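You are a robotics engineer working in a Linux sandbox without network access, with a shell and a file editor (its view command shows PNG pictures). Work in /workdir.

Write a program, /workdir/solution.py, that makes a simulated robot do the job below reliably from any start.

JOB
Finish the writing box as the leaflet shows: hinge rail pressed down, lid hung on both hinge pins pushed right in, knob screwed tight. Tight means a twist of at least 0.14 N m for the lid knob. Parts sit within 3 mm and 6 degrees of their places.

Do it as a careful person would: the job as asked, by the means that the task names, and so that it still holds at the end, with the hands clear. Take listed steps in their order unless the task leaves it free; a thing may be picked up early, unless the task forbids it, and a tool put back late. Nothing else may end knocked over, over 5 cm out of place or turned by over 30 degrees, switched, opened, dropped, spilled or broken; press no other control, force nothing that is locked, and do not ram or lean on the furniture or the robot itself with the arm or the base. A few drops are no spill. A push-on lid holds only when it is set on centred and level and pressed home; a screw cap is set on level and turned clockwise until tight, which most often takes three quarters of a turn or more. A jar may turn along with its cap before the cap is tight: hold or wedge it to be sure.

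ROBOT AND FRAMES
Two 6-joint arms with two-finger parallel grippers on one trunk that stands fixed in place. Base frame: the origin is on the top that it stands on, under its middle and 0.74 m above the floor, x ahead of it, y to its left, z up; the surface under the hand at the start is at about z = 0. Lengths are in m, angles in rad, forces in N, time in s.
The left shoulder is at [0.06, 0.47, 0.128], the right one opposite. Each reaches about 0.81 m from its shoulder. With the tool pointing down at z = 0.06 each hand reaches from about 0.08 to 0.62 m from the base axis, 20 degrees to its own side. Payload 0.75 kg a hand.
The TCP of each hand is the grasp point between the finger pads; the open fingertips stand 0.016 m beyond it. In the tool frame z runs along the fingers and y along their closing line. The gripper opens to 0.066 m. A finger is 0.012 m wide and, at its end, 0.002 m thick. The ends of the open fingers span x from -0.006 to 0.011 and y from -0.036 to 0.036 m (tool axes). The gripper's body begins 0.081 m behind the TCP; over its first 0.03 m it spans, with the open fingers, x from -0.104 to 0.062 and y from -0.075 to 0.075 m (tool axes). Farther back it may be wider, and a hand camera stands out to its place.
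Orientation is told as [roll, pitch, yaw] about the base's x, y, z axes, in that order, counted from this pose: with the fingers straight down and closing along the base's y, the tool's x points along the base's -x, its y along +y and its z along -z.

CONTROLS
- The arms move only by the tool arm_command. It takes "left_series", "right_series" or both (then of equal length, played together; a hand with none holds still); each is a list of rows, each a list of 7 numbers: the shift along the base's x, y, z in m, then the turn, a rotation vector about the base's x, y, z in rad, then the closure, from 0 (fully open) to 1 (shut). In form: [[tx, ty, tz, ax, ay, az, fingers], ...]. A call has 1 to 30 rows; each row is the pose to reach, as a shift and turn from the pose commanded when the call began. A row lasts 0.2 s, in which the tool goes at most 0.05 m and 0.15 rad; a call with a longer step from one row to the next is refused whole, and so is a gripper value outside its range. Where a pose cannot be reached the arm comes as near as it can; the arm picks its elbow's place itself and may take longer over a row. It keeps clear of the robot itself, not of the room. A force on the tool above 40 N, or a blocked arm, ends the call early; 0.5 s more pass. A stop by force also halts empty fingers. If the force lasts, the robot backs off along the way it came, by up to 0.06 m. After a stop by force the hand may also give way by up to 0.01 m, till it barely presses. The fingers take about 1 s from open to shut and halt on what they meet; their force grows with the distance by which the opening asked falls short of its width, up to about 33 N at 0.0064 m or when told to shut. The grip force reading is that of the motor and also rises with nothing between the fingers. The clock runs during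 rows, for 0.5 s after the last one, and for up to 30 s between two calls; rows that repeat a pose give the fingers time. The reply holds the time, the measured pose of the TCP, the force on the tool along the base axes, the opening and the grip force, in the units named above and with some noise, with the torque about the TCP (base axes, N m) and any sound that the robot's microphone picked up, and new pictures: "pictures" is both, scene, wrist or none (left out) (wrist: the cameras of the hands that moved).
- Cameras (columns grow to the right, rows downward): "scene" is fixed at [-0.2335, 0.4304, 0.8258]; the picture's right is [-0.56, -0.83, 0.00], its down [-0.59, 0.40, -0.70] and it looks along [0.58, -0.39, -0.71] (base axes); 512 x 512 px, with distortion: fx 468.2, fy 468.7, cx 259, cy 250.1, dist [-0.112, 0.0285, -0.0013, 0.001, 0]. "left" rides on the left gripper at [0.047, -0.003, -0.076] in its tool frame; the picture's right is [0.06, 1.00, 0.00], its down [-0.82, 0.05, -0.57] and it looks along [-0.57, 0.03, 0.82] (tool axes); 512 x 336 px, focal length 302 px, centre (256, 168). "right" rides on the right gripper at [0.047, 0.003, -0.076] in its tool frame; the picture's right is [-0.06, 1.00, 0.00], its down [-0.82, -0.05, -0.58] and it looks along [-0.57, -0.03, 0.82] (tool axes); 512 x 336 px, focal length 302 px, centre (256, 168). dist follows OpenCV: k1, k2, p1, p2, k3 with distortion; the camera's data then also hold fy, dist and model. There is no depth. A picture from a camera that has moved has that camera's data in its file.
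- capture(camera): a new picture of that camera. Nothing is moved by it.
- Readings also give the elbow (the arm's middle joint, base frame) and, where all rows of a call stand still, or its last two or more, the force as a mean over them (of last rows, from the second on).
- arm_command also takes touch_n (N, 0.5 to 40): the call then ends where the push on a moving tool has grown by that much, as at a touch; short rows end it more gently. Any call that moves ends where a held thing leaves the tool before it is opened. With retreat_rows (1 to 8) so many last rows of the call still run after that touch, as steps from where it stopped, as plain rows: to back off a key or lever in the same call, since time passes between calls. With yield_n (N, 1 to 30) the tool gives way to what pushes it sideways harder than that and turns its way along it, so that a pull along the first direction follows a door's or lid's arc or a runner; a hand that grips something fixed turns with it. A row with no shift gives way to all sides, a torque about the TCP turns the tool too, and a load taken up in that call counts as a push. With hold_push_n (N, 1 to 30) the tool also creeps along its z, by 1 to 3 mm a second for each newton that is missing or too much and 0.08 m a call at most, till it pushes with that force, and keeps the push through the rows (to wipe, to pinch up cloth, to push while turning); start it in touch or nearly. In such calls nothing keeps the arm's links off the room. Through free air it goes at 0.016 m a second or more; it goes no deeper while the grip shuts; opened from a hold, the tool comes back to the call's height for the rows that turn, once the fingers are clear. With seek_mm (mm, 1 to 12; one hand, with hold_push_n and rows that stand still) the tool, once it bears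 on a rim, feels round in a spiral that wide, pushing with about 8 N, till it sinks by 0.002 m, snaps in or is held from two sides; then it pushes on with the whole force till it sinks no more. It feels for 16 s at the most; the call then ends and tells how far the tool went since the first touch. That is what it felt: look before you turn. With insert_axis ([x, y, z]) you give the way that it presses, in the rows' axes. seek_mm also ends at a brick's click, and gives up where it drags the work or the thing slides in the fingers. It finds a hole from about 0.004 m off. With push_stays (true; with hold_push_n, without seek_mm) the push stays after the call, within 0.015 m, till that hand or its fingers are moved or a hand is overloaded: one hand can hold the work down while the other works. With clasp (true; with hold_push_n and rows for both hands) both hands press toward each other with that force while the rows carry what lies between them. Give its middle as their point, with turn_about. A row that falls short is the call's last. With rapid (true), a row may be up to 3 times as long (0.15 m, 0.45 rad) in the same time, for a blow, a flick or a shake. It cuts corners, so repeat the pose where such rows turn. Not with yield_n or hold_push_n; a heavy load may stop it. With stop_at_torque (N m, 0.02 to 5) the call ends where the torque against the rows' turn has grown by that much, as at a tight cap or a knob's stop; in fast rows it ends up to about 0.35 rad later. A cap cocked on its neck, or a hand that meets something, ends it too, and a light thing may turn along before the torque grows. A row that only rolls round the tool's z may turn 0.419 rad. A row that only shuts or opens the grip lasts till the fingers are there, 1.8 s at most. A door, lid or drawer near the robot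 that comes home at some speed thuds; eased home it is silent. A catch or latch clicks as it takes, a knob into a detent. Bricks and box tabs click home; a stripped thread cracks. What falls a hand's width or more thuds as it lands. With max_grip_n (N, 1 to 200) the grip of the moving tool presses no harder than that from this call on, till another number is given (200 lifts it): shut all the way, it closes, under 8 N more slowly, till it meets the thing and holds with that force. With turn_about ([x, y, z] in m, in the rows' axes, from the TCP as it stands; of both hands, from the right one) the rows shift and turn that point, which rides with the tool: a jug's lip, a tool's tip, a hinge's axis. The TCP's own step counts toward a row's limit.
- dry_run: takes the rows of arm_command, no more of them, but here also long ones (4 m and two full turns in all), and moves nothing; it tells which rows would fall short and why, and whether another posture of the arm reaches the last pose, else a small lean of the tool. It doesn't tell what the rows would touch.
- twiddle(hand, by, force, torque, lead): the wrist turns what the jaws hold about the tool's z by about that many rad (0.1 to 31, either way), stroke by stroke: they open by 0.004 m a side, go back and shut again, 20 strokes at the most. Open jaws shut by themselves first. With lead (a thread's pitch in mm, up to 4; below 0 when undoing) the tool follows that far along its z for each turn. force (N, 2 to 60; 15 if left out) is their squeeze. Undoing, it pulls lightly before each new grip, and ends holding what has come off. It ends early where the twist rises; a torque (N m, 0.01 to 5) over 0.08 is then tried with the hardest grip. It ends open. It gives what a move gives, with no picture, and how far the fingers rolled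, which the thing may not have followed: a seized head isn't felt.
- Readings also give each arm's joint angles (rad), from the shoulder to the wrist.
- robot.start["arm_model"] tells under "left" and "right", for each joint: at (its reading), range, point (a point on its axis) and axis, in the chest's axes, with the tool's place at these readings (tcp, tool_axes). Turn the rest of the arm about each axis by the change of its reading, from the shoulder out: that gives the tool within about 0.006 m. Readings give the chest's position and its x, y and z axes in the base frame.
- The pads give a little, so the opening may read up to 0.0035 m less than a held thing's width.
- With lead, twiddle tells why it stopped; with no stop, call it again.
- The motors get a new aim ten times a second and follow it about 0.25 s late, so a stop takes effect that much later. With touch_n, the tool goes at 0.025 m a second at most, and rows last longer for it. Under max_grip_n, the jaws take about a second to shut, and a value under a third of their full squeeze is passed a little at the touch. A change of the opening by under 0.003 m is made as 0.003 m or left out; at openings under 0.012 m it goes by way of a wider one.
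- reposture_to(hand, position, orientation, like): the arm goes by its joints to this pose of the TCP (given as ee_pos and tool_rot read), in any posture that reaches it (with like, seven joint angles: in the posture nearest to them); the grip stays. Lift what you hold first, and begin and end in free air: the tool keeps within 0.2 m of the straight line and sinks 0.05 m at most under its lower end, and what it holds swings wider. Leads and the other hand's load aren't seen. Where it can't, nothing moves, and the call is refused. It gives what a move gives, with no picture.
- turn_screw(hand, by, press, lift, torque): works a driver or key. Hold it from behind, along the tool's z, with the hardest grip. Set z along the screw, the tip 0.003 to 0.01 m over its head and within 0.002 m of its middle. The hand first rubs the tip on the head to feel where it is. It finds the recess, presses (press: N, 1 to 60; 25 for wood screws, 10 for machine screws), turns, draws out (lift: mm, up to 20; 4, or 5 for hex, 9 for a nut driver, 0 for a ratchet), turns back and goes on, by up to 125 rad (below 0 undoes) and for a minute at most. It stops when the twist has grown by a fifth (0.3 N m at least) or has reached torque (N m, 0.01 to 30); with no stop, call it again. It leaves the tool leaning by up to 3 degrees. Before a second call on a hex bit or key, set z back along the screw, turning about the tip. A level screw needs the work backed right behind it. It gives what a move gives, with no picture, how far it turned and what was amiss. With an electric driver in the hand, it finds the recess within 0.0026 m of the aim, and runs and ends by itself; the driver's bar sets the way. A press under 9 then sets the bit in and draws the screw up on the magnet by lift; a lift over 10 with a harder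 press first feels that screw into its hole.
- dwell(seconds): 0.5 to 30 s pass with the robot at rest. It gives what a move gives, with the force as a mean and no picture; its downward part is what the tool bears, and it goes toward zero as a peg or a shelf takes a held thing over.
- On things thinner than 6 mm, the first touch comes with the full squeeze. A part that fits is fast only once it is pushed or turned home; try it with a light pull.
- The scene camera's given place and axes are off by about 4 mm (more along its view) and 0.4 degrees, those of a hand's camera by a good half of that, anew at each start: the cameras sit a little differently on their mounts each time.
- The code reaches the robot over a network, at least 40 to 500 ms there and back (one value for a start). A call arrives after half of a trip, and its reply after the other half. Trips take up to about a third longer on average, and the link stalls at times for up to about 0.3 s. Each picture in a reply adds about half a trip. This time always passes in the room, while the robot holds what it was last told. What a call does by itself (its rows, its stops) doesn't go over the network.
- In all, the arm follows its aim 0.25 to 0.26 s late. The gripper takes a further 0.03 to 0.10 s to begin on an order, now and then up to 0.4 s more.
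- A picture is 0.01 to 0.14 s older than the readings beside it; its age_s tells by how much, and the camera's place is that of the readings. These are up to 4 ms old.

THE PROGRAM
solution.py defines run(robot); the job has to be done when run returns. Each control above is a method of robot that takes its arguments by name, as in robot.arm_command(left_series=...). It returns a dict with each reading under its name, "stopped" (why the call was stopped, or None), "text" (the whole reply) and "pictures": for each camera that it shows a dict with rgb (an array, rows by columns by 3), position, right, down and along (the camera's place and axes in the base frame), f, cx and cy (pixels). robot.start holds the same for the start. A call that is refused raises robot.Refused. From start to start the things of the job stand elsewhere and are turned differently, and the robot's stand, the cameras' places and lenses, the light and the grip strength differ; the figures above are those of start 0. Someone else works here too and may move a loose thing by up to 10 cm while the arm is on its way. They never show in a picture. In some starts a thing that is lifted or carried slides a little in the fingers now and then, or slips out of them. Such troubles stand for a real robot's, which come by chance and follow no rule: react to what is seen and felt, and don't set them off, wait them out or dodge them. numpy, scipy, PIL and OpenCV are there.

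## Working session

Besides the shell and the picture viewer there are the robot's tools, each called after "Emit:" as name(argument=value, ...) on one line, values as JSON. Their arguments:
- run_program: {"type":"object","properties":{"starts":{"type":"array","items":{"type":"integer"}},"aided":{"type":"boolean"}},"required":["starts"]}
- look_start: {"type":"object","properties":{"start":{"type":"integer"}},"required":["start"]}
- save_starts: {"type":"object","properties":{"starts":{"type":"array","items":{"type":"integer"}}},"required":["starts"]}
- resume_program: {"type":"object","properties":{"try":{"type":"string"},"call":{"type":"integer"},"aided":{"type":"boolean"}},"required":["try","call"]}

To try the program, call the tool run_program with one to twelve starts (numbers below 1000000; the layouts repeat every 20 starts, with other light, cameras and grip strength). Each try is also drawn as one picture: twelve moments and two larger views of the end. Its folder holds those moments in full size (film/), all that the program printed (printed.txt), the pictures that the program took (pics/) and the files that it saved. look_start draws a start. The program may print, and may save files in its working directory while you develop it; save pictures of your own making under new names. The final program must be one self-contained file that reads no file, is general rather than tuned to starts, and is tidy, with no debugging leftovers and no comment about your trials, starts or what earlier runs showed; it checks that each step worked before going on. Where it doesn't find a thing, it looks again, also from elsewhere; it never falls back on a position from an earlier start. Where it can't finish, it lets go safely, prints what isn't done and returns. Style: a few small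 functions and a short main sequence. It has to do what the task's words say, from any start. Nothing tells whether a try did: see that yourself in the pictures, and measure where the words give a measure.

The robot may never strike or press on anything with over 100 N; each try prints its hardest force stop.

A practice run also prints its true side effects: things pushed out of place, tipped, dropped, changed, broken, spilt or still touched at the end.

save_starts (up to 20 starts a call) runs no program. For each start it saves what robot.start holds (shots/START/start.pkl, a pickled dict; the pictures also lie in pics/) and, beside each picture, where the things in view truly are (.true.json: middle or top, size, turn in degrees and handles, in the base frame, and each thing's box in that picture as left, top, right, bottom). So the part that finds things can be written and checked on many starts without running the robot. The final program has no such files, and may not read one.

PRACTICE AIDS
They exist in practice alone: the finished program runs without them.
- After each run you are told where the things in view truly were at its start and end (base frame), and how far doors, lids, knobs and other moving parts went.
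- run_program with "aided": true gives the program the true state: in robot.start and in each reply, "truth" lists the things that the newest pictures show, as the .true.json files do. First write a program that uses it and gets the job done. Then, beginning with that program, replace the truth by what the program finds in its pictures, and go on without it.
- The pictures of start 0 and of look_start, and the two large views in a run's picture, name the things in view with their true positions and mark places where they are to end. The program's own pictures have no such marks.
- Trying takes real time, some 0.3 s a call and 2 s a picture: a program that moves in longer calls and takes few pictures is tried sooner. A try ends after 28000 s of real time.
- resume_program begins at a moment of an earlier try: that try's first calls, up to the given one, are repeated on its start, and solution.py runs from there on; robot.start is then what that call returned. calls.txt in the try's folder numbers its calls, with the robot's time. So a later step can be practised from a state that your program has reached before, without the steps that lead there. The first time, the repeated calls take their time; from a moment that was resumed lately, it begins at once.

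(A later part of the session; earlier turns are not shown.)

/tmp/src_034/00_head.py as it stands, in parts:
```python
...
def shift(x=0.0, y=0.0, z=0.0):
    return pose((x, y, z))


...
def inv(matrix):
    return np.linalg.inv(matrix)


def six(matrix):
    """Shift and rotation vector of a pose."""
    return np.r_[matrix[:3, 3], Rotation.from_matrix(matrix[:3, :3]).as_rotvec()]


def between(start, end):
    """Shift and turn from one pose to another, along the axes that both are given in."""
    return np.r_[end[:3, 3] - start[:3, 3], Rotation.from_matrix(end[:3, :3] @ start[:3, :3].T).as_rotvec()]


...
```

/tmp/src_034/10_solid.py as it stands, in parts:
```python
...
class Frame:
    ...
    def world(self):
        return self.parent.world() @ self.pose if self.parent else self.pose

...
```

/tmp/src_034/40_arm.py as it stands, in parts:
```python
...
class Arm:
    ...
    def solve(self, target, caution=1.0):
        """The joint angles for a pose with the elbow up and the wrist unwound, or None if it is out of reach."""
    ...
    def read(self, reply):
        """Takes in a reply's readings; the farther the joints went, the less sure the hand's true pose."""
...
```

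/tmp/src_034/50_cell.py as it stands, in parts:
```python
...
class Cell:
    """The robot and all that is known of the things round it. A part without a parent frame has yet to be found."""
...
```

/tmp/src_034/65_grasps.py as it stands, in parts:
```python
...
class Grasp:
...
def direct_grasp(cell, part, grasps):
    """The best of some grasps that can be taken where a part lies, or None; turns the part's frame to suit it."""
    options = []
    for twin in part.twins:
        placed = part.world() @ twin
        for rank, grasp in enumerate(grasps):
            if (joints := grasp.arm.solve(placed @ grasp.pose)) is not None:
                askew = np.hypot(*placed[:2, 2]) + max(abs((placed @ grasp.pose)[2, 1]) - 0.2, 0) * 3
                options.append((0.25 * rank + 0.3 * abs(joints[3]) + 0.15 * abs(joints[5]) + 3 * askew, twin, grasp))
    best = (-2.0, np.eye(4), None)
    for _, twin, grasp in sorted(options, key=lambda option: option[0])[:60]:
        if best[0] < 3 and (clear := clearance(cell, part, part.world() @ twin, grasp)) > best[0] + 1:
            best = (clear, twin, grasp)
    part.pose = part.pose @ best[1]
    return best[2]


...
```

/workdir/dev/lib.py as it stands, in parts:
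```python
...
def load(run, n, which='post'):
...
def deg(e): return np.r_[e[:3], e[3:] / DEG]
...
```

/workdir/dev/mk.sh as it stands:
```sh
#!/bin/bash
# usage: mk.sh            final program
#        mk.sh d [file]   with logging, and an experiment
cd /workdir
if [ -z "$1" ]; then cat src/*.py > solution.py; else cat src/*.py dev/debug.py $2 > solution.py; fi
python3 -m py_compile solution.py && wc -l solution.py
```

```bash
cd /workdir && cat src/10_solid.py src/30_vision.py
```

```text
# ---------------------------------------------------------------- shapes

COLOURS = {"table": (105, 135, 155), "board": (98, 70, 62), "wood": (235, 185, 115), "pine": (250, 220, 160),
           "grey": (150, 150, 132), "steel": (185, 182, 178), "brass": (215, 165, 60), "yellow": (245, 205, 70),
           "red": (160, 82, 50), "hole": (50, 36, 28), "finger": (42, 39, 37), "unknown": (1, 1, 1)}
MATERIALS = list(COLOURS)
PALETTE = np.array(list(COLOURS.values()), float)
UNKNOWN, BRASS = MATERIALS.index("unknown"), MATERIALS.index("brass")


class Solid:
    """The convex hull of some points, with its faces and its edges."""

    def __init__(self, points, material):
        self.points = points = np.array(points, float)
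        self.material = MATERIALS.index(material)
        hull = ConvexHull(points)
        self.planes = hull.equations[np.unique(hull.equations.round(4) + 0.0, axis=0, return_index=True)[1]]
        self.centre = (points.min(0) + points.max(0)) / 2
        self.radius = np.linalg.norm(points - self.centre, axis=1).max()
        normals = hull.equations[:, :3]
        self.edges = [(*points[np.delete(hull.simplices[face], corner)], normals[face], normals[other])
                      for face, others in enumerate(hull.neighbors) for corner, other in enumerate(others)
                      if face < other and normals[face] @ normals[other] < 0.9995]


def block(material, xs, ys, zs):
    return Solid([(x, y, z) for x in xs for y in ys for z in zs], material)


def lathe(material, axis, centre, profile, sides=24):
    """A turned solid; the profile lists (place along the axis, radius)."""
    angles = np.arange(sides) * 2 * np.pi / sides
    rings = [(r * np.cos(a), r * np.sin(a), along) for along, r in profile for a in angles]
    return Solid(np.roll(rings, "zxy".index(axis), axis=1) + centre, material)


def rod(material, axis, centre, ends, radius, sides=24):
    return lathe(material, axis, centre, [(end, radius) for end in ends], sides)


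class Shape:
    """Some solids, with points strewn along their edges."""

    def __init__(self, solids, spacing=1.0):
        self.solids = solids
        self.centres = np.array([solid.centre for solid in solids])
        self.radii = np.array([solid.radius for solid in solids])
        rows = []
        for index, solid in enumerate(solids):
            for a, b, first, second in solid.edges:
                length = np.linalg.norm(b - a)
                count = int(np.ceil(length / spacing))
                line = len(rows) if length > 3 else -1 - index
                rows += [np.r_[a + (b - a) * (k + 0.5) / count, (b - a) / count, first, second, line, index]
                         for k in range(count)]
        rows = np.array(rows).reshape(-1, 14)
        self.points, self.steps, self.first, self.second = np.split(rows[:, :12], 4, axis=1)
        self.line, self.solid = rows[:, 12:].T.astype(int)
        self.sharp = (self.first * self.second).sum(1) < 0.6
        self.corners = np.vstack([solid.points for solid in solids])
        self.probes = np.vstack([self.corners, self.points[::3]])
        self.middle, self.size = (self.corners.min(0) + self.corners.max(0)) / 2, np.ptp(self.corners, axis=0).max()

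    def distance(self, points, limit=30.0):
        """About how far the nearest of some points is from the shape, up to a limit; below zero if inside."""
        points = points[((points > self.corners.min(0) - limit) & (points < self.corners.max(0) + limit)).all(1)]
        for solid in self.solids:
            near = points[((points - solid.centre) ** 2).sum(1) < (solid.radius + max(limit, 0)) ** 2]
            limit = (near @ solid.planes[:, :3].T + solid.planes[:, 3]).max(1).min(initial=limit)
        return limit

    def outline(self, eye):
        """Indices of the edge points that face an eye or lie on the silhouette that it sees."""
        sight = eye - self.points
        first, second = (sight * self.first).sum(1) > 0, (sight * self.second).sum(1) > 0
        return np.flatnonzero((first != second) | (first & second & self.sharp))

    def cast(self, eye, rays):
        """Distance, material and normal where each unit ray first meets the shape."""
        distance, material, normal = np.full(len(rays), np.inf), np.zeros(len(rays), int), np.zeros((len(rays), 3))
        offsets = self.centres - eye
        along = offsets @ rays.T
        near = (offsets ** 2).sum(1)[:, None] - along ** 2 < self.radii[:, None] ** 2
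        for solid, chosen in zip(self.solids, near):
            chosen = np.flatnonzero(chosen)
            if len(chosen):
                slope = rays[chosen] @ solid.planes[:, :3].T + 1e-12
                reach = -(solid.planes[:, :3] @ eye + solid.planes[:, 3]) / slope
                entries = np.where(slope < 0, reach, -np.inf)
                face, entry = entries.argmax(1), entries.max(1)
                hit = (entry > 0) & (entry < np.where(slope > 0, reach, np.inf).min(1)) & (entry < distance[chosen])
                distance[chosen[hit]], material[chosen[hit]] = entry[hit], solid.material
                normal[chosen[hit]] = solid.planes[face[hit], :3]
        return distance, material, normal


class Frame:
    """A pose within a parent frame, its uncertainty along its own axes, and the shape that it carries."""

    def __init__(self, name, parent, placed, shape=None, cov=None):
        self.name, self.parent, self.pose, self.shape, self.cov = name, parent, placed, shape, cov

    def chain(self):
        return [self] + (self.parent.chain() if self.parent else [])

    def world(self):
        return self.parent.world() @ self.pose if self.parent else self.pose

    def attach(self, parent):
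        """Changes the parent without moving."""
        self.parent, self.pose = parent, inv(parent.world()) @ self.world()

    def gap(self, other):
        """About how far apart two frames' shapes are."""
        relative = inv(other.world()) @ self.world()
        return min(other.shape.distance(apply(relative, self.shape.probes)), self.shape.distance(apply(inv(relative), other.shape.probes)))
# ---------------------------------------------------------------- fitting shapes to pictures

def features(rgb):
    """Two hues and a brightness, little changed by shade."""
    logs = np.log(np.maximum(rgb, 0) + 14.0)
    return logs @ np.array([[2.0, 0, 0.2], [-2.0, 2.0, 0.3], [0, -2.0, 0.1]], np.float32)


class View:
    """A picture and the frame of the camera that took it (x right, y down, z along)."""

    def __init__(self, frame, picture):
        self.frame, self.hands, self.balance = frame, [], None
        self.rgb = cv2.GaussianBlur(picture["rgb"].astype(np.float32), (0, 0), 0.6)
        self.focal = np.array([picture["f"], picture.get("fy", picture["f"])])
        self.centre = np.array([picture["cx"], picture["cy"]]) - 0.5
        self.dist = np.array(picture.get("dist", np.zeros(5)), float)
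        self.size = np.array(self.rgb.shape[1::-1])

    def distort(self, xy):
        if not self.dist.any():
            return xy
        k1, k2, p1, p2, k3 = self.dist
        x, y = xy[..., 0], xy[..., 1]
        r2 = x * x + y * y
        bulge = 1 + np.minimum(r2, 1) * (k1 + np.minimum(r2, 1) * (k2 + np.minimum(r2, 1) * k3))
        return np.stack([x * bulge + 2 * p1 * x * y + p2 * (r2 + 2 * x * x),
                         y * bulge + 2 * p2 * x * y + p1 * (r2 + 2 * y * y)], -1)

    def pixels(self, points, placed=np.eye(4)):
        local = apply(inv(self.frame.world()) @ placed, points)
        return self.distort(local[..., :2] / np.maximum(local[..., 2:], 1.0)) * self.focal + self.centre

    def rays(self, pixels):
        wanted = xy = (np.asarray(pixels, float) - self.centre) / self.focal
        for _ in range(4):
            xy = xy + wanted - self.distort(xy)
        return unit(np.c_[xy, np.ones(len(xy))]) @ self.frame.world()[:3, :3].T

    def eye(self):
        return self.frame.world()[:3, 3]

    def on_level(self, pixels, z):
        """Where the rays through some pixels meet a horizontal plane."""
        rays = self.rays(pixels)
        return self.eye() + rays * (z - self.eye()[2]) / np.minimum(rays[:, 2:], -1e-3)

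    def inside(self, pixels, margin=4):
        return ((pixels > margin) & (pixels < self.size - 1 - margin)).all(-1)

    def sample(self, pixels):
        pixels = pixels.astype(np.float32)
        return cv2.remap(self.rgb, pixels[..., 0], pixels[..., 1], cv2.INTER_CUBIC, borderMode=cv2.BORDER_REPLICATE)

    def palette(self, bodies, doubtful=()):
        """The features of each material under this picture's light, judged by the board and the wood in it."""
        if self.balance is None:
            grid = np.stack(np.meshgrid(*(np.arange(4, size, 8) for size in self.size)), -1).reshape(-1, 2)
            material = cast(bodies + self.hands, self.eye(), self.rays(grid))[1]
            known = np.isin(material, [MATERIALS.index(name) for name in ("board", "wood", "pine")])
            known &= np.isinf(cast(doubtful, self.eye(), self.rays(grid))[0])
            offsets = features(self.rgb[grid[:, 1], grid[:, 0]]) - features(PALETTE[material])
            self.balance = np.median(offsets[known], axis=0) if known.any() else 0
        return features(PALETTE) + self.balance


def cast(bodies, eye, rays):
    """Distance, material and normal where each ray first meets one of the bodies."""
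    distance, material, normal = np.full(len(rays), np.inf), np.full(len(rays), UNKNOWN), np.zeros((len(rays), 3))
    for body in bodies:
        placed = body.world()
        far, kind, facing = body.shape.cast(apply(inv(placed), eye), rays @ placed[:3, :3])
        hit = far < distance
        distance[hit], material[hit], normal[hit] = far[hit], kind[hit], facing[hit] @ placed[:3, :3].T
    return distance, material, normal


def tint(views, bodies, part):
    """How far, from 0 to 1, a part's pixels have its own colour rather than that of what lies behind it."""
    shape, others, votes = part.shape, [body for body in bodies if body is not part], []
    points = (0.6 * shape.points + 0.4 * shape.centres[shape.solid])[::len(shape.points) // 400 + 1]
    for view in views:
        pixels, palette = view.pixels(points, part.world()), view.palette(others, [part])
        (near, own, _), (far, behind, _) = (cast(some, view.eye(), view.rays(pixels)) for some in ([part], others + view.hands))
        change = palette[own] - palette[behind]
        vote = ((features(view.sample(pixels[None])[0]) - palette[behind]) * change).sum(1) / ((change ** 2).sum(1) + 1e-9)
        votes.extend(vote[view.inside(pixels) & (near < far) & (behind != UNKNOWN) & (np.linalg.norm(change, axis=1) > 0.4)])
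    return np.clip(votes, 0, 0.75).mean() / 0.75 if len(votes) > 8 else 0.65


class Edges:
    """The edge points of some bodies that should show in a view, and the contrast expected across them."""

    def __init__(self, view, bodies, wanted, gap=3.0):
        self.view = view
        columns = zip(*(self.strew(body, bodies.index(body), gap) for body in wanted))
        self.owner, self.index, self.line, self.points, self.pixels, self.normal = map(np.concatenate, columns)
        offsets = np.array([0, -2.2, -0.8, 0.8, 2.2])[:, None, None]
        rays = view.rays((self.pixels + offsets * self.normal).reshape(-1, 2))
        distance, material, facing = (a.reshape(5, len(self.pixels), *a.shape[1:]) for a in cast(bodies + view.hands, view.eye(), rays))
        shaded = distance > distance[2:4].min(0) + 4
        colour = features(PALETTE[material] * (0.7 + 0.3 * facing[..., 2:]) * (1 - 0.22 * shaded[..., None]))
        self.contrast = colour[3] - colour[2]
        self.glint = (material[3] == BRASS).astype(int) - (material[2] == BRASS)
        depth = np.linalg.norm(self.points - view.eye(), axis=1)
        keep = ((distance[0] > depth - 0.4) & (distance.min(0) > 0.85 * depth) & (material[1:] != UNKNOWN).all(0)
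                & (material[1] == material[2]) & (material[3] == material[4])
                & (np.linalg.norm(self.contrast, axis=1) > 0.1) & ((material[2] != BRASS) | (material[3] != BRASS)))
        for name in ("owner", "index", "line", "points", "pixels", "normal", "contrast", "glint"):
            setattr(self, name, getattr(self, name)[keep])
        _, group, counts = np.unique(self.owner * 1000003 + self.line, return_inverse=True, return_counts=True)
        self.weight = 1 / (2 + counts[group] * gap / 15)

    def strew(self, body, owner, gap):
        """Edge points of one body, about gap pixels apart."""
        view, shape, placed = self.view, body.shape, body.world()
        index = shape.outline(apply(inv(placed), view.eye()))
        pixels = view.pixels(shape.points[index], placed)
        index, pixels = index[view.inside(pixels)], pixels[view.inside(pixels)]
        along = view.pixels(shape.points[index] + shape.steps[index], placed) - pixels
        passed = np.cumsum(np.minimum(np.linalg.norm(along, axis=1) / gap, 1)).astype(int)
        keep = np.diff(passed, prepend=0) > 0
        index, normal = index[keep], unit(along[keep])[:, ::-1] * (-1, 1)
        return np.full(len(index), owner), index, shape.line[index], apply(placed, shape.points[index]), pixels[keep], normal

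    def measure(self, reach, count=5):
        """The likeliest places of each edge along its normal, up to reach pixels off, and their strengths."""
        stride = 0.5 if reach < 8 else 1.0
        steps = np.arange(-reach - 2, reach + 2.1, stride)
        line = self.pixels[:, None] + steps[:, None] * self.normal[:, None]
        tangent = (self.normal[:, ::-1] * (1, -1))[:, None]
        rgb = np.mean([self.view.sample(line + side * tangent) for side in (-1.5, 0, 1.5)], axis=0)
        slope = np.linalg.norm(np.gradient(rgb, stride, axis=1), axis=2)
        colour, near = features(rgb), int(2.5 / stride)
        padded = np.pad(colour, ((0, 0), (near, near), (0, 0)), "edge")
        agrees = np.max([(unit(change) * unit(self.contrast)[:, None]).sum(2) * 1.6
                         for change in (np.gradient(colour, axis=1), padded[:, 2 * near:] - padded[:, :-2 * near])], axis=0)
        brighter = self.glint[:, None] * np.gradient(rgb[..., :2].sum(2), axis=1) > 0
        agrees = np.maximum(agrees.clip(0, 1), brighter) * slope / (maximum_filter1d(slope, 2 * near + 1) + 1e-6)
        relative = slope / (0.05 * rgb.mean(2) + 4)
        before, peak, after = slope[:, :-2], slope[:, 1:-1], slope[:, 2:]
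        strength = (agrees * relative ** 2 / (relative ** 2 + 1))[:, 1:-1] * (peak > before) * (peak >= after)
        strength *= self.view.inside(line[:, 1:-1], 1.5)
        place = steps[1:-1] + stride * 0.5 * (after - before) / np.maximum(2 * peak - before - after, 1e-6)
        best = np.argsort(-strength * np.exp(-0.5 * (steps[1:-1] / (reach + 2)) ** 2), axis=1)[:, :count]
        self.strength = np.take_along_axis(strength, best, 1)
        self.place = np.where(self.strength > 0, np.take_along_axis(place, best, 1), 1e3)

    def jacobian(self, bodies, free):
        """How far each edge point moves along its normal as the free frames move."""
        camera = self.view.frame.world()
        local = apply(inv(camera), self.points)
        scaled = self.normal * self.view.focal / local[:, 2:]
        pull = np.c_[scaled, -(scaled * local[:, :2]).sum(1) / local[:, 2]] @ camera[:3, :3].T
        blocks = []
        for frame in free:
            placed = frame.world()
            sign = np.array([frame in body.chain() for body in bodies], int) - (frame in self.view.frame.chain())
            twist = np.cross(self.points - placed[:3, 3], pull)
            blocks.append(np.c_[pull @ placed[:3, :3], twist @ placed[:3, :3]] * sign[self.owner, None])
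        return np.hstack(blocks)


def match(place, strength, moves, sigma):
    """How well each candidate place agrees with the edge points after they have moved."""
    return strength * np.exp(-0.5 * ((place - moves[..., None]) / sigma) ** 2)


def anneal(jacobian, place, strength, weight, mean, cov, rng):
    """Searches a wide prior for the step that puts most edge points on edges."""
    chosen = rng.permutation(len(place))[:350]
    jacobian, place, strength = (a[chosen].astype(np.float32) for a in (jacobian, place, strength))
    weight = np.sqrt(weight[chosen]) * np.sqrt(len(weight) / len(chosen))
    root, information = np.linalg.cholesky(cov), inv(cov)
    wide = np.sqrt(np.median(((jacobian @ root) ** 2).sum(1)))
    steps = mean[None]
    for scale in (1.2, 0.6, 0.35, 0.2, 0.1):
        tries = steps[rng.integers(len(steps), size=600)] + scale * rng.normal(size=(600, len(mean))) @ root.T
        steps = np.vstack([steps, tries])
        fits = match(place, strength, (steps @ jacobian.T).astype(np.float32), max(1.5, 0.35 * scale * wide)).max(2) @ weight
        steps = steps[np.argsort(0.5 * (((steps - mean) @ information) * (steps - mean)).sum(1) - fits)[:15]]
    return steps[0]


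def settle(jacobian, place, strength, weight, mean, cov, step, sigmas):
    """Refines a step by robust least squares; returns it with its covariance."""
    information = inv(cov)
    for sigma in sigmas:
        odds = match(place, strength, jacobian @ step, sigma)
        total = odds.sum(1) + 1e-9
        trust = weight * total / (total + 0.15) * np.minimum(total, 1) ** 0.5 / (0.5 * sigma) ** 2
        normal = jacobian.T @ (jacobian * trust[:, None]) + information
        step = np.linalg.solve(normal, jacobian.T @ (trust * (odds * place).sum(1) / total) + information @ mean)
    return step, inv(normal)


def fit(views, bodies, free, wanted=None, rounds=3, seed=0):
    """Moves the free frames until the wanted bodies' edges lie on the pictures' edges.

    Returns, for each view and wanted body, how many of its edge points were found and looked for.
    """
    wanted = wanted or bodies
    rng = np.random.default_rng(seed)
    priors = [frame.pose for frame in free]
    cov = np.zeros((6 * len(free), 6 * len(free)))
    for k, frame in enumerate(free):
        cov[6 * k:6 * k + 6, 6 * k:6 * k + 6] = frame.cov
    doubt, tally = cov, {}
    for stage in range(rounds):
        seen = [edges for edges in (Edges(view, bodies, wanted) for view in views) if len(edges.pixels)]
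        if not seen:
            return {}
        jacobian = np.vstack([edges.jacobian(bodies, free) for edges in seen])
        wide = np.sqrt(np.percentile(((jacobian @ doubt) * jacobian).sum(1), 90))
        for edges in seen:
            edges.measure(int(np.clip(3 * wide, 3 if stage == rounds - 1 else 7, 60)))
        found = [np.concatenate([getattr(edges, name) for edges in seen]) for name in ("place", "strength", "weight")]
        mean = np.concatenate([six(inv(frame.pose) @ prior) for frame, prior in zip(free, priors)])
        step = anneal(jacobian, *found, mean, cov, rng) if stage == 0 and wide > 2.5 else np.zeros(len(mean))
        sigmas = np.geomspace(*((4, 1.5), (2.5, 0.9), (1.2, 0.7))[min(stage, 1) + (stage == rounds - 1)], 8)
        step, posterior = settle(jacobian, *found, mean, cov, step, sigmas)
        doubt = posterior + 0.02 * cov
        for frame, part in zip(free, step.reshape(-1, 6)):
            frame.pose = frame.pose @ pose(part[:3], part[3:])
    for k, frame in enumerate(free):
        frame.cov = posterior[6 * k:6 * k + 6, 6 * k:6 * k + 6]
    agreement = np.minimum(2 * match(*found[:2], jacobian @ step, 1.2).max(1), 1)
    for edges, good in zip(seen, np.split(agreement, np.cumsum([len(edges.pixels) for edges in seen]))):
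        for owner in np.unique(edges.owner):
            tally[edges.view, bodies[owner]] = np.array([good[edges.owner == owner].sum(), (edges.owner == owner).sum()])
    return tally
```

```bash
cd /workdir && python3 - <<'E'
import re
p='src/65_grasps.py'
s=open(p).read()
old="""                options.append((0.25 * rank + 0.3 * abs(joints[3]) + 0.15 * abs(joints[5]) + 3 * askew, twin, grasp))
"""
new="""                turning = np.linalg.norm(between(placed, cell.box.world() @ part.seat)[3:])
                options.append((0.25 * rank + 0.3 * abs(joints[3]) + 0.15 * abs(joints[5]) + 3 * askew + 0.1 * turning, twin, grasp))
"""
assert old in s
open(p,'w').write(s.replace(old,new))
E
cat dev/fake.py; cat dev/lib.py; cat dev/debug.py
```

```text
import sys; sys.path.insert(0,'/workdir/dev')
exec(open('/workdir/dev/lib.py').read())
exec(open('/workdir/src/90_main.py').read())
import inspect
class Robot:
    class Refused(Exception): pass
    def __init__(s,n):
        s.start=pickle.load(open(f'/workdir/shots/{n}/start.pkl','rb')); s.state={k:v for k,v in s.start.items() if k.startswith(('left_','right_'))}
        s.cmd={h:reading(s.start,h) for h in ('left','right')}; s.worst={}; s.calls=0
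    def note(s,what,value):
        st=[f for f in inspect.stack(0)]; names=[f.function for f in st if f.function not in ('note','arm_command','call','send','glide','go','travel','<module>','run','persist','<genexpr>','trial')]
        key=(what,'<'.join(names[:1]+names[-1:]))
        if value<s.worst.get(key,1e9): s.worst[key]=value
    def arm_command(s,**kw):
        cell=s.cell; s.calls+=1
        for arm in cell.arms:
            rows=kw.get(arm.side+'_series')
            if not rows: continue
            j=arm.joints; other=cell.arm(-arm.sign)
            for i,r in enumerate(rows):
                T=moved(s.cmd[arm.side],np.array(r[:6])*(1000,1000,1000,1,1,1)); j=arm.inverse(T,j)
                m=np.minimum(j-arm.limits[:,0],arm.limits[:,1]-j)-[0,0,0.35,0,0,0]
                if m.min()<0.05: s.note(f'{arm.side} joint {m.argmin()}',m.min())
                if i%2==0 and len(rows)>6:
                    keep=arm.hand.pose; arm.hand.pose=T
                    g=arm.hand.gap(other.hand)
                    if g<14: s.note('hands',g)
                    held=[p for p in cell.parts if p.parent is arm.hand]
                    for th in cell.things()+[cell.leaflet]:
                        if th in held: continue
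                        g=min(p.gap(th) for p in (arm.hand,*arm.fingers))
                        if g<4: s.note(f'{arm.side}-{th.name}',g)
                        g=min([p.gap(th) for p in held]+[99])
                        if g<8 and i>6 and i<len(rows)-4: s.note(f'{held[0].name}-{th.name}',g)
                    arm.hand.pose=keep
            s.cmd[arm.side]=T
            s.state[arm.side+'_ee_pos']=T[:3,3]/1000; s.state[arm.side+'_tool_rot']=Rotation.from_matrix((T@DOWN)[:3,:3]).as_euler('xyz')
            s.state[arm.side+'_joint angles']=np.insert(j,2,0)
            o=(1-rows[-1][6])*66
            near=[p for p in cell.parts if p.parent and min(np.linalg.norm(apply(p.world(),p.shape.corners)-T[:3,3],axis=1))<42 and (p.parent is arm.hand or getattr(s,'wants',None) is p)]
            s.state[arm.side+'_opening']=max([o]+[p.width-1 for p in near])/1000
        return dict(s.state,stopped=None,text='snap')
    def twiddle(s,**kw): return dict(s.state,stopped='twist',text='')
def trial(n):
    global Cell,recognise,find_board,calibrate_camera,take,recover,release
    r=Robot(n)
    T={t['name']:t for t in json.load(open(glob.glob(f'/workdir/shots/{n}/pics/*scene*.true.json')[0]))['things']}
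    o=np.array(T["box partition"]["centre"]) * 1000 - [-65, 290, 39]
    def rec(cell,vs,part):
        part.parent=cell.board; part.cov=spread(1,1)
        if getattr(part,'put',0): part.pose=inv(cell.board.pose)@part.pose if not getattr(part,'rel',0) else part.rel; print('      put',part.name,deg(six(part.pose)),'gap',min(part.gap(t) for t in cell.things()[1:] if t is not part))
        elif part is cell.lid:
            t=T['box lid']; part.pose=shift(*(np.array(t['centre'])*1000-o))@spin('z',t['yaw']+90)@spin('y',-t['tilt'])@shift(45,0,-1.7)
        else: part.pose=shift(*(np.array(T['lid knob']['centre'])*1000-o-[0,0,12]))
        return 1
    def fb(cell,v): r.cell=cell; cell.board.pose=shift(*o); return True
    recognise,find_board,calibrate_camera=rec,fb,lambda arm:None
    global keep; keep=lambda c,v:v
    def look(self,arms,parts=(),rounds=3):
        self.views=[None]; self.located=True; r.looks=getattr(r,'looks',0)+1
        for p in parts:
            if p.parent in [a.hand for a in self.arms] and np.abs(misplacement(self,p,p.seat)).max()<8: p.pose=inv(p.parent.pose)@self.box.world()@p.seat
            if p.parent is self.box and engaged(self,p): p.pose=p.seat if p not in self.pins or not getattr(p,'first',True) else shift(y=3*p.side)@p.seat; p.first=False
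        return {(None,b):np.array([50,50]) for b in self.things()}
    Cell.look=look; Cell.view=lambda *a:None
    global rate,check_neighbours; rate=lambda *a:(2,200); check_neighbours=lambda *a:None
    def tk(cell,part,G):
        arm,grasp=G.arm,G.pose; r.wants=part; k=[i for i,g in enumerate(part.grasps) if g is grasp]
        print('   ',part.name,arm.side,k,'joints',arm.solve(part.world()@grasp),'room %.1f'%min(room(cell,arm,part.world()@grasp,part.width+s,part) for s in (0,SLACK)),'seat %.1f'%min(room(cell,arm,cell.box.world()@part.seat@grasp,part.width+s,part) for s in (0,SLACK))) if VERB else 0
        _take(cell,part,G); r.wants=None
        if '-p' in sys.argv and not getattr(part,'put',0): part.put=1; part.setbacks=5; r.spots=getattr(r,'spots',[]); raise Trouble('test')
    take=tk
    def rc(cell):
        if sys.exc_info()[1]: print('   TROUBLE',sys.exc_info()[1])
        _recover(cell)
    recover=rc
    def rl(cell,arm,part,*a):
        if engaged(cell,part): part.pose=inv(arm.hand.pose)@cell.box.world()@part.seat
        _release(cell,arm,part,*a)
    Arm.learn=lambda *a:None
    init=Arm.__init__
    def ini(self,*a): init(self,*a); self.drag[:]=0
    Arm.__init__=ini; Arm.push=lambda self,*a:self.send([self.aim])
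    t0=time.time(); print('start',n,o); run(r); Arm.__init__=init
    print('   calls',r.calls,'looks',r.looks,'t %.0f'%(time.time()-t0))
    for k,v in r.worst.items():
        if VERB or 'joint' in k[0] or k[0]=='hands' or not k[1].startswith(('take','drive','feed','release','screw','align')) or 'leaflet' in k[0]: print('     ',k,round(v,2))
_take,_recover,_release=take,recover,release
VERB='-v' in sys.argv
for n in sys.argv[1:]:
    if n[0]!='-': trial(int(n))
import glob, json, pickle, os, sys, time
for f in sorted(glob.glob('/workdir/src/[0-8]*.py')): exec(open(f).read())
np.set_printoptions(precision=2, suppress=True, linewidth=200)
DOWN = np.diag([-1., 1, -1, 1])
def reading(d, h):
    T = np.eye(4); T[:3, :3] = Rotation.from_euler('xyz', d[h + '_tool_rot']).as_matrix() @ DOWN[:3, :3]; T[:3, 3] = np.array(d[h + '_ee_pos']) * 1000
    return T
def campose(c):
    T = np.eye(4); T[:3, :3] = Rotation.from_matrix(np.array([c['right'], c['down'], c['along']]).T).as_matrix(); T[:3, 3] = np.array(c['position']) * 1000
    return T
def overlay(view, bodies, sc=2, wanted=None, all_edges=False, crop=None, gamma=1.0):
    im = cv2.resize((255 * (np.clip(view.rgb[..., ::-1], 0, 255) / 255) ** gamma).astype(np.uint8), None, fx=sc, fy=sc, interpolation=cv2.INTER_CUBIC)
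    e = Edges(view, bodies, wanted or bodies, gap=2.0 if sc > 2 else 3.0)
    if len(e.pixels):
        e.measure(3)
        ok = np.minimum(2 * match(e.place, e.strength, np.zeros(len(e.place)), 1.0).max(1), 1) > 0.5
        for p, g in zip(e.pixels, ok):
            cv2.circle(im, tuple(int(v) for v in np.round(((p + .5) * sc - .5) * 16)), 12, (0, 255, 0) if g else (255, 0, 255), -1, cv2.LINE_AA, 4)
    if crop: im = im[int(crop[1] * sc):int(crop[3] * sc), int(crop[0] * sc):int(crop[2] * sc)]
    return im
def sheet(ims, cols, out, labels=None):
    w = max(i.shape[1] for i in ims); h = max(i.shape[0] for i in ims)
    W = np.zeros((h * ((len(ims) + cols - 1) // cols), w * cols, 3), np.uint8)
    for k, i in enumerate(ims):
        W[k // cols * h:k // cols * h + i.shape[0], k % cols * w:k % cols * w + i.shape[1]] = i
        cv2.putText(W, str(labels[k] if labels else k), (k % cols * w + 4, k // cols * h + 16), 0, .55, (0, 255, 255), 1, cv2.LINE_AA)
    cv2.imwrite(out, W)
def ortho(v, z, xr, yr, sc=4, gamma=0.8, step=10, placed=np.eye(4), axes='xyz'):
    """picture: right = first range's... rows = x, columns = y"""
    xs = np.arange(xr[0], xr[1], 1 / sc); ys = np.arange(yr[0], yr[1], 1 / sc)
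    X, Y = np.meshgrid(xs, ys, indexing='ij'); P = np.zeros(X.shape + (3,))
    for a, val in zip(axes, (X, Y, z)): P[..., 'xyz'.index(a)] = val
    px = v.pixels(P, placed); im = v.sample(px) * v.inside(px, 0)[..., None]
    im = np.ascontiguousarray((255 * (np.clip(im[..., ::-1], 0, 255) / 255) ** gamma).astype(np.uint8))
    for x in range(int(np.ceil(xr[0] / step)) * step, xr[1], step):
        for y in range(int(np.ceil(yr[0] / step)) * step, yr[1], step):
            cv2.circle(im, (int((y - yr[0]) * sc), int((x - xr[0]) * sc)), 1, (0, 255, 0), -1)
        cv2.putText(im, str(x), (0, int((x - xr[0]) * sc) + 4), 0, .38, (255, 255, 0))
    for y in range(int(np.ceil(yr[0] / step)) * step, yr[1], step):
        cv2.putText(im, str(y), (int((y - yr[0]) * sc) - 10, im.shape[0] - 4), 0, .38, (255, 255, 0))
    return im
def frames_of(cell): return [cell.board, cell.box, cell.scene] + cell.parts + [f for a in cell.arms for f in (a.hand, a.camera)]
class Fake:
    start = pickle.load(open('/workdir/shots/1/start.pkl', 'rb'))
def load(run, n, which='post'):
    d = pickle.load(open(glob.glob(f'/workdir/runs/{run:03d}_*/L{n:03d}.pkl')[0] if isinstance(run, int) else f'{run}/L{n:03d}.pkl', 'rb')); s = d[which]
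    cell = Cell(Fake); fr = frames_of(cell)
    for f, (p, c, parent) in zip(fr, s['frames']): f.pose, f.cov, f.parent = p, c, None if parent is None else fr[parent]
    for p in cell.parts:
        if 'parts' in s and fr.index(p) not in s['parts']: p.parent = None
    for a, o in zip(cell.arms, s['openings']):
        a.opening = o
        for finger, k in zip(a.fingers, SIDES): finger.pose = shift(y=k * o / 2)
    cams = dict(left=cell.left.camera, right=cell.right.camera, scene=cell.scene)
    views = [View(cams[v['name']], dict(v, rgb=cv2.imdecode(v['jpg'], 1)[..., ::-1])) for v in d['views']]
    shapes = [f for a in cell.arms for f in (a.hand, *a.fingers)]
    for v, saved in zip(views, d['views']):
        if 'world' in saved: v.frame = Frame(saved['name'], None, saved['world']); v.hands = [Frame(f.name, None, h, f.shape) for f, h in zip(shapes, saved['hands'])]
    return cell, views, [getattr(cell, a).hand for a in d['arms']] + [fr[i] for i in d['free']]
def deg(e): return np.r_[e[:3], e[3:] / DEG]
def load_cp(path):
    d = pickle.load(open(path, "rb"))
    class F: start = d["start"]
    cell = Cell(F); fr = frames_of(cell)
    for a, v in zip(cell.arms, d["arms"]): vars(a).update(v)
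    for f, (p, c, parent) in zip(fr, d["frames"]): f.pose, f.cov, f.parent = p, c, None if parent is None else fr[parent]
    return cell


# ================================================================ development only
import pickle, time, os, sys, traceback
np.set_printoptions(precision=2, suppress=True, linewidth=200)
LOG = open("log.txt", "w", buffering=1)
NLOOK, START, ORIGIN = [0], [None], [None]
def log(*a): print(*a, file=LOG)
def deg(e): return np.r_[e[:3], e[3:] / DEG]
def overlay(view, bodies, sc=2, wanted=None):
    im = cv2.resize((255 * (np.clip(view.rgb[..., ::-1], 0, 255) / 255) ** 0.8).astype(np.uint8), None, fx=sc, fy=sc, interpolation=cv2.INTER_CUBIC)
    e = Edges(view, bodies, wanted or bodies, gap=4.0)
    if len(e.pixels):
        e.measure(3)
        ok = np.minimum(2 * match(e.place, e.strength, np.zeros(len(e.place)), 1.0).max(1), 1) > 0.5
        for p, g in zip(e.pixels, ok):
            cv2.circle(im, tuple(int(v) for v in np.round(((p + .5) * sc - .5) * 16)), 14, (0, 255, 0) if g else (255, 0, 255), -1, cv2.LINE_AA, 4)
    return im
NAMES = {"partition": "box partition", "hinge rail": "hinge rail", "lid": "box lid", "left pin": "hinge pin", "right pin": "hinge pin", "knob": "lid knob", "pen rest": "pen rest"}
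def truth_of(cell, p):
    T = [t for t in getattr(cell, "truth", None) or [] if t["name"] == NAMES.get(p.name)]
    if not T or ORIGIN[0] is None: return ""
    mid = apply(inv(cell.board.pose) @ p.world(), p.shape.middle)
    t = min(T, key=lambda t: np.linalg.norm(np.array(t["centre"]) * 1000 - ORIGIN[0] - mid))
    return f"est-true {(mid - (np.array(t['centre']) * 1000 - ORIGIN[0])).round(1)} yaw {t['yaw']} tilt {t['tilt']}"
_look = Cell.look
def look(self, arms, parts=(), *a, **k):
    before = [arm.hand.pose for arm in arms]; pb = [p.pose for p in parts]
    t0 = time.time(); prior = snapshot(self)
    tally = _look(self, arms, parts, *a, **k)
    n = NLOOK[0] = NLOOK[0] + 1
    log(f"  look {n} call {self.calls} t {time.time() - t0:.1f} box", deg(six(self.box.pose))[[0, 1, 5]])
    for arm, b, v in zip(arms, before, self.views):
        log("     ", arm.side, "moved", deg(between(b, arm.hand.pose)), " ".join(f"{body.name}:{c[0]:.0f}/{c[1]:.0f}" for (view, body), c in tally.items() if view is v))
    for p, b in zip(parts, pb):
        log("     ", p.name, "moved", deg(six(inv(b) @ p.pose)), "at", deg(six(inv(self.box.world()) @ p.world())), truth_of(self, p))
    pickle.dump(dict(prior=prior, post=snapshot(self), arms=[a.side for a in arms], free=[1] + [frames_of(self).index(p) for p in parts], views=[v.saved for v in self.views]), open(f"L{n:03d}.pkl", "wb"))
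    return tally
Cell.look = look
_call = Cell.call
def call(self, control, **arguments):
    self.calls = getattr(self, "calls", 0) + 1
    reply = _call(self, control, **arguments)
    for l in reply["text"].split("\n"):
        if not l.startswith(("left_", "right_", "clock", "chest", "left joints", "right joints")) and l.strip() and "picture" not in l: log("   TEXT call", self.calls, l[:300])
    return reply
Cell.call = call
_init = View.__init__
def init(self, frame, picture):
    _init(self, frame, picture)
    self.saved = dict({k: v for k, v in picture.items() if k != "rgb"}, name=frame.name, jpg=cv2.imencode(".jpg", picture["rgb"][..., ::-1], [1, 98, cv2.IMWRITE_JPEG_SAMPLING_FACTOR, cv2.IMWRITE_JPEG_SAMPLING_FACTOR_444])[1])
View.__init__ = init
def snapshot(cell):
    fr = frames_of(cell)
    return dict(frames=[(f.pose, f.cov, fr.index(f.parent) if f.parent else None) for f in fr], openings=[a.opening for a in cell.arms])
def view(self, camera):
    self.calls = getattr(self, "calls", 0) + 1
    reply = self.robot.capture(camera=camera.name); self.truth = reply.get("truth")
    return View(camera, reply["pictures"][camera.name])
Cell.view = view
def checkpoint(cell, name):
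    pickle.dump(pack(cell), open(f"cp_{name}.pkl", "wb")); log("checkpoint", name, "call", cell.calls)
def frames_of(cell): return [cell.board, cell.box, cell.scene] + cell.parts + [f for a in cell.arms for f in (a.hand, a.camera)]
def pack(cell):
    return dict(snapshot(cell), calls=cell.calls, origin=ORIGIN[0], plans=[([(g.arm.sign, g.pose, g.width, g.slack) for g in p.plan or []], 0) for p in cell.parts],
                arms=[{k: v for k, v in vars(a).items() if isinstance(v, (np.ndarray, float, int))} for a in cell.arms], start=START[0], n=NLOOK[0])
def restore(robot, path):
    d = pickle.load(open(path, "rb")); now = robot.start
    class Proxy:
        start = d["start"]
        def __getattr__(s, k): return getattr(robot, k)
    START[0] = d["start"]; NLOOK[0] = d["n"]; ORIGIN[0] = d["origin"]
    cell = Cell(Proxy()); fr = frames_of(cell)
    for a, v in zip(cell.arms, d["arms"]): vars(a).update(v); a.read(now)
    for f, (p, c, parent) in zip(fr, d["frames"]): f.pose, f.cov, f.parent = p, c, None if parent is None else fr[parent]
    for p, (plan, origin) in zip(cell.parts, d.get("plans", [])): p.plan, p.origin = [Grasp(cell.arm(g[0]), *g[1:]) for g in plan], origin
    cell.calls = d["calls"]
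    return cell
def wrap(name, after=None):
    f = globals()[name]
    def g(*a, **k):
        log(name, *[x.name if isinstance(x, Frame) else x.side if isinstance(x, Arm) else x for x in a if isinstance(x, (Frame, Arm, int, float))])
        r = f(*a, **k)
        if after: log(" ", name, "->", *after(r, *a))
        return r
    g.__name__ = name; globals()[name] = g
for _n in ("search", "carry", "watch", "release", "confirm", "drive_pin", "screw", "pass_pin", "clear_away", "hand_over", "drag", "close_views", "put_down"): wrap(_n)
wrap("take", lambda r, cell, part, g: (g.arm.side, "opening", g.arm.opening, "F", g.arm.force, "off", deg(six(inv(part.pose) @ inv(g.pose)))))
wrap("align", lambda r, cell, arm, part, goal, *a: (misplacement(cell, part, goal).ravel(),))
wrap("feed", lambda r, cell, arm, part, d: (round(to_go(cell, part), 1), misplacement(cell, part, part.seat).ravel(), "F", arm.force))
wrap("press", lambda r, arm, f: (r, arm.force))
wrap("direct_grasp", lambda r, cell, part, grasps: ([i for i, g in enumerate(grasps) if g is r], len(grasps)))
wrap("relay", lambda r, cell, part, grasps: [(g.arm.side, g.width, g.pose[:3, 3].round(), g.pose[:3, 2].round(2)) for g in r or []])
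wrap("freeing_step", lambda r, *a: (deg(r),))
_sight = sight
def sight(cell, arms, part, doubt):
    n = NFIT[0]
    try: _sight(cell, arms, part, doubt)
    finally:
        if NFIT[0] - n > 10: log("      REFIT", part.name, "at", deg(six(inv(cell.box.world()) @ part.world())), truth_of(cell, part), LASTFITS[-12:])
NFIT, LASTFITS = [0], []
_fit = fit
def fit(views, bodies, free, wanted=None, *a, **k):
    t = _fit(views, bodies, free, wanted, *a, **k); NFIT[0] += 1; LASTFITS.append(round(float(share(t, free[-1])[1]), 2)); return t
_glide = Arm.glide
def glide(self, *w, **k):
    far = np.linalg.norm(between(self.hand.pose, w[-1])[:3])
    try: _glide(self, *w, **k)
    finally:
        e = between(w[-1], self.hand.pose)
        if len(w) > 20: log("      RUB err", deg(e), "F", self.force)
        if k.get("free", True) and (np.linalg.norm(self.force) > 7 or abs(e[2]) > 8): log("      GLIDE call", self.cell.calls, self.side, "far %.0f" % far, "err", deg(e), "F", self.force)
Arm.glide = glide
_recognise = recognise
def recognise(cell, views, part):
    t0 = time.time(); prior = snapshot(cell); q = _recognise(cell, views, part); n = NLOOK[0] = NLOOK[0] + 1
    log("  recognise", n, part.name, [v.frame.name for v in views], "t %.0f q %.2f" % (time.time() - t0, q), deg(six(part.pose)), truth_of(cell, part))
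    pickle.dump(dict(prior=prior, post=snapshot(cell), arms=[], free=[frames_of(cell).index(part)],
                     views=[dict(v.saved, world=v.frame.world(), hands=[h.pose for h in v.hands]) for v in views]), open(f"L{n:03d}.pkl", "wb"))
    return q
_recover = recover
def recover(cell):
    if sys.exc_info()[1]: log("TROUBLE call", cell.calls, sys.exc_info()[1]); print("trouble:", sys.exc_info()[1])
    _recover(cell)
    if sys.exc_info()[1]: checkpoint(cell, "call%d" % cell.calls)
recover.__name__ = "recover"
_persist = persist
def persist(cell, step, *parts, **k):
    if parts: checkpoint(cell, step.__name__ + "_" + parts[0].name.replace(" ", "_")); log("=========", step.__name__, parts[0].name, "clock", cell.reply["clock"] if hasattr(cell, "reply") else 0)
    try: _persist(cell, step, *parts, **k)
    except Exception: log("FATAL", traceback.format_exc()); raise
_survey = survey
def survey(cell):
    START[0] = cell.robot.start
    T = {t["name"]: t for t in cell.robot.start.get("truth") or []}
    if "box partition" in T: ORIGIN[0] = np.array(T["box partition"]["centre"]) * 1000 - [-65, 290, 39]
    _survey(cell); log("board", deg(six(cell.board.pose)), ORIGIN[0])
def resume(robot, path, names):
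    cell = restore(robot, path); P = {p.name: p for p in cell.parts}
    try:
        for step, name in names: persist(cell, globals()[step], P[name])
    except Trouble as t: print("gave up:", t)
    clear_away(cell)
```

```bash
cd /workdir && cat > dev/t45.py <<'E'
exec(open('/workdir/dev/lib.py').read())
for n in (0,1,5,6,7,9):
    class F: start=pickle.load(open(f'/workdir/shots/{n}/start.pkl','rb'))
    T={t['name']:t for t in json.load(open(glob.glob(f'/workdir/shots/{n}/pics/*scene*.true.json')[0]))['things']}
    o=np.array(T["box partition"]["centre"]) * 1000 - [-65, 290, 39]
    cell=Cell(F); cell.board.pose=shift(*o)
    for part in (cell.partition,cell.rest):
        arm=cell.left
        out=[]
        for twin in part.twins[:2]:
            placed=part.world()@twin
            out.append([None if (j:=arm.solve(placed@g)) is None else round(0.25*r+0.3*abs(j[3])+0.15*abs(j[5]),2) for r,g in enumerate(part.grasps)])
        before=part.pose
        g=direct_grasp(cell,part,[Grasp(arm,p,part.width) for p in part.grasps])
        print(n,part.name,out,'turned',deg(six(inv(before)@part.pose))[3:], [i for i,p in enumerate(part.grasps) if p is g.pose])
E
python3 dev/t45.py
```

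```text
0 partition [[np.float64(0.14), np.float64(0.38), np.float64(0.79), np.float64(1.02), np.float64(1.16), np.float64(1.4)], [np.float64(0.35), np.float64(0.59), np.float64(0.94), np.float64(1.18), np.float64(1.39), np.float64(1.64)]] turned [0. 0. 0.] [0]
0 pen rest [[np.float64(0.35), np.float64(0.72), np.float64(0.74)], [np.float64(0.44), np.float64(0.73), np.float64(0.88)]] turned [0. 0. 0.] [0]
1 partition [[np.float64(0.12), np.float64(0.36), np.float64(0.77), np.float64(1.0), np.float64(1.14), np.float64(1.38)], [np.float64(0.37), np.float64(0.61), np.float64(0.94), np.float64(1.19), np.float64(1.41), np.float64(1.65)]] turned [0. 0. 0.] [0]
1 pen rest [[np.float64(0.37), np.float64(0.73), np.float64(0.76)], [np.float64(0.43), np.float64(0.73), np.float64(0.87)]] turned [0. 0. 0.] [0]
5 partition [[np.float64(0.14), np.float64(0.38), np.float64(0.81), np.float64(1.04), np.float64(1.16), np.float64(1.4)], [np.float64(0.35), np.float64(0.59), np.float64(0.94), np.float64(1.19), np.float64(1.39), np.float64(1.63)]] turned [0. 0. 0.] [0]
5 pen rest [[np.float64(0.38), np.float64(0.75), np.float64(0.76)], [np.float64(0.44), np.float64(0.74), np.float64(0.89)]] turned [0. 0. 0.] [0]
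6 partition [[np.float64(0.12), np.float64(0.36), np.float64(0.76), np.float64(0.99), np.float64(1.14), np.float64(1.38)], [np.float64(0.37), np.float64(0.61), np.float64(0.94), np.float64(1.19), np.float64(1.41), np.float64(1.65)]] turned [0. 0. 0.] [0]
6 pen rest [[np.float64(0.34), np.float64(0.7), np.float64(0.74)], [np.float64(0.43), np.float64(0.72), np.float64(0.87)]] turned [0. 0. 0.] [0]
7 partition [[np.float64(0.1), np.float64(0.34), np.float64(0.73), np.float64(0.96), np.float64(1.12), np.float64(1.36)], [np.float64(0.39), np.float64(0.63), np.float64(0.95), np.float64(1.2), np.float64(1.42), np.float64(1.66)]] turned [0. 0. 0.] [0]
7 pen rest [[np.float64(0.36), np.float64(0.71), np.float64(0.77)], [np.float64(0.42), np.float64(0.72), np.float64(0.86)]] turned [0. 0. 0.] [0]
9 partition [[np.float64(0.07), np.float64(0.32), np.float64(0.69), np.float64(0.92), np.float64(1.09), np.float64(1.33)], [np.float64(0.41), np.float64(0.65), None, None, np.float64(1.44), np.float64(1.68)]] turned [0. 0. 0.] [0]
9 pen rest [[np.float64(0.38), np.float64(0.72), np.float64(0.79)], [np.float64(0.42), np.float64(0.73), np.float64(0.85)]] turned [0. 0. 0.] [0]
```

```bash
cd /workdir && dev/mk.sh && python3 - <<'E'
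import ast,re,collections
s=open('solution.py').read()
t=ast.parse(s)
names=set()
for n in ast.walk(t):
    if isinstance(n,(ast.FunctionDef,ast.ClassDef)): names.add(n.name)
    if isinstance(n,ast.Name) and isinstance(n.ctx,ast.Store): names.add(n.id)
    if isinstance(n,ast.Attribute) and isinstance(n.ctx,ast.Store): names.add(n.attr)
    if isinstance(n,ast.arg): names.add(n.arg)
for n in sorted(names):
    c=len(re.findall(r'\b'+re.escape(n)+r'\b',s))
    if c<2: print('once',n)
print(max(len(l) for l in s.split('\n')))
E
python3 -m pyflakes solution.py 2>&1 | head; grep -n "open(\|pickle\|print" solution.py
```

```text
1784 solution.py
once on_level
once run
148
python3.13: No module named pyflakes
1780:        print(f"Stopped because {trouble}. Not done:", ", ".join(dict.fromkeys(part.name for _, part in steps)))
1784:        print(f"The hands could not be taken away because {trouble}.")
```

```bash
cd /workdir && grep -ln on_level dev/*.py | head; python3 - <<'E'
p='src/30_vision.py'
s=open(p).read()
a=s.index("    def on_level"); b=s.index("    def inside")
s=s[:a]+s[b:]
open(p,'w').write(s)
E
dev/mk.sh; cp -r src /tmp/src_037; grep -n "^$" solution.py | awk -F: 'NR>2 && $1==p+1 && p==q+1 {print "3 blank at", $1} {q=p; p=$1}'
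```

```text
1779 solution.py
```

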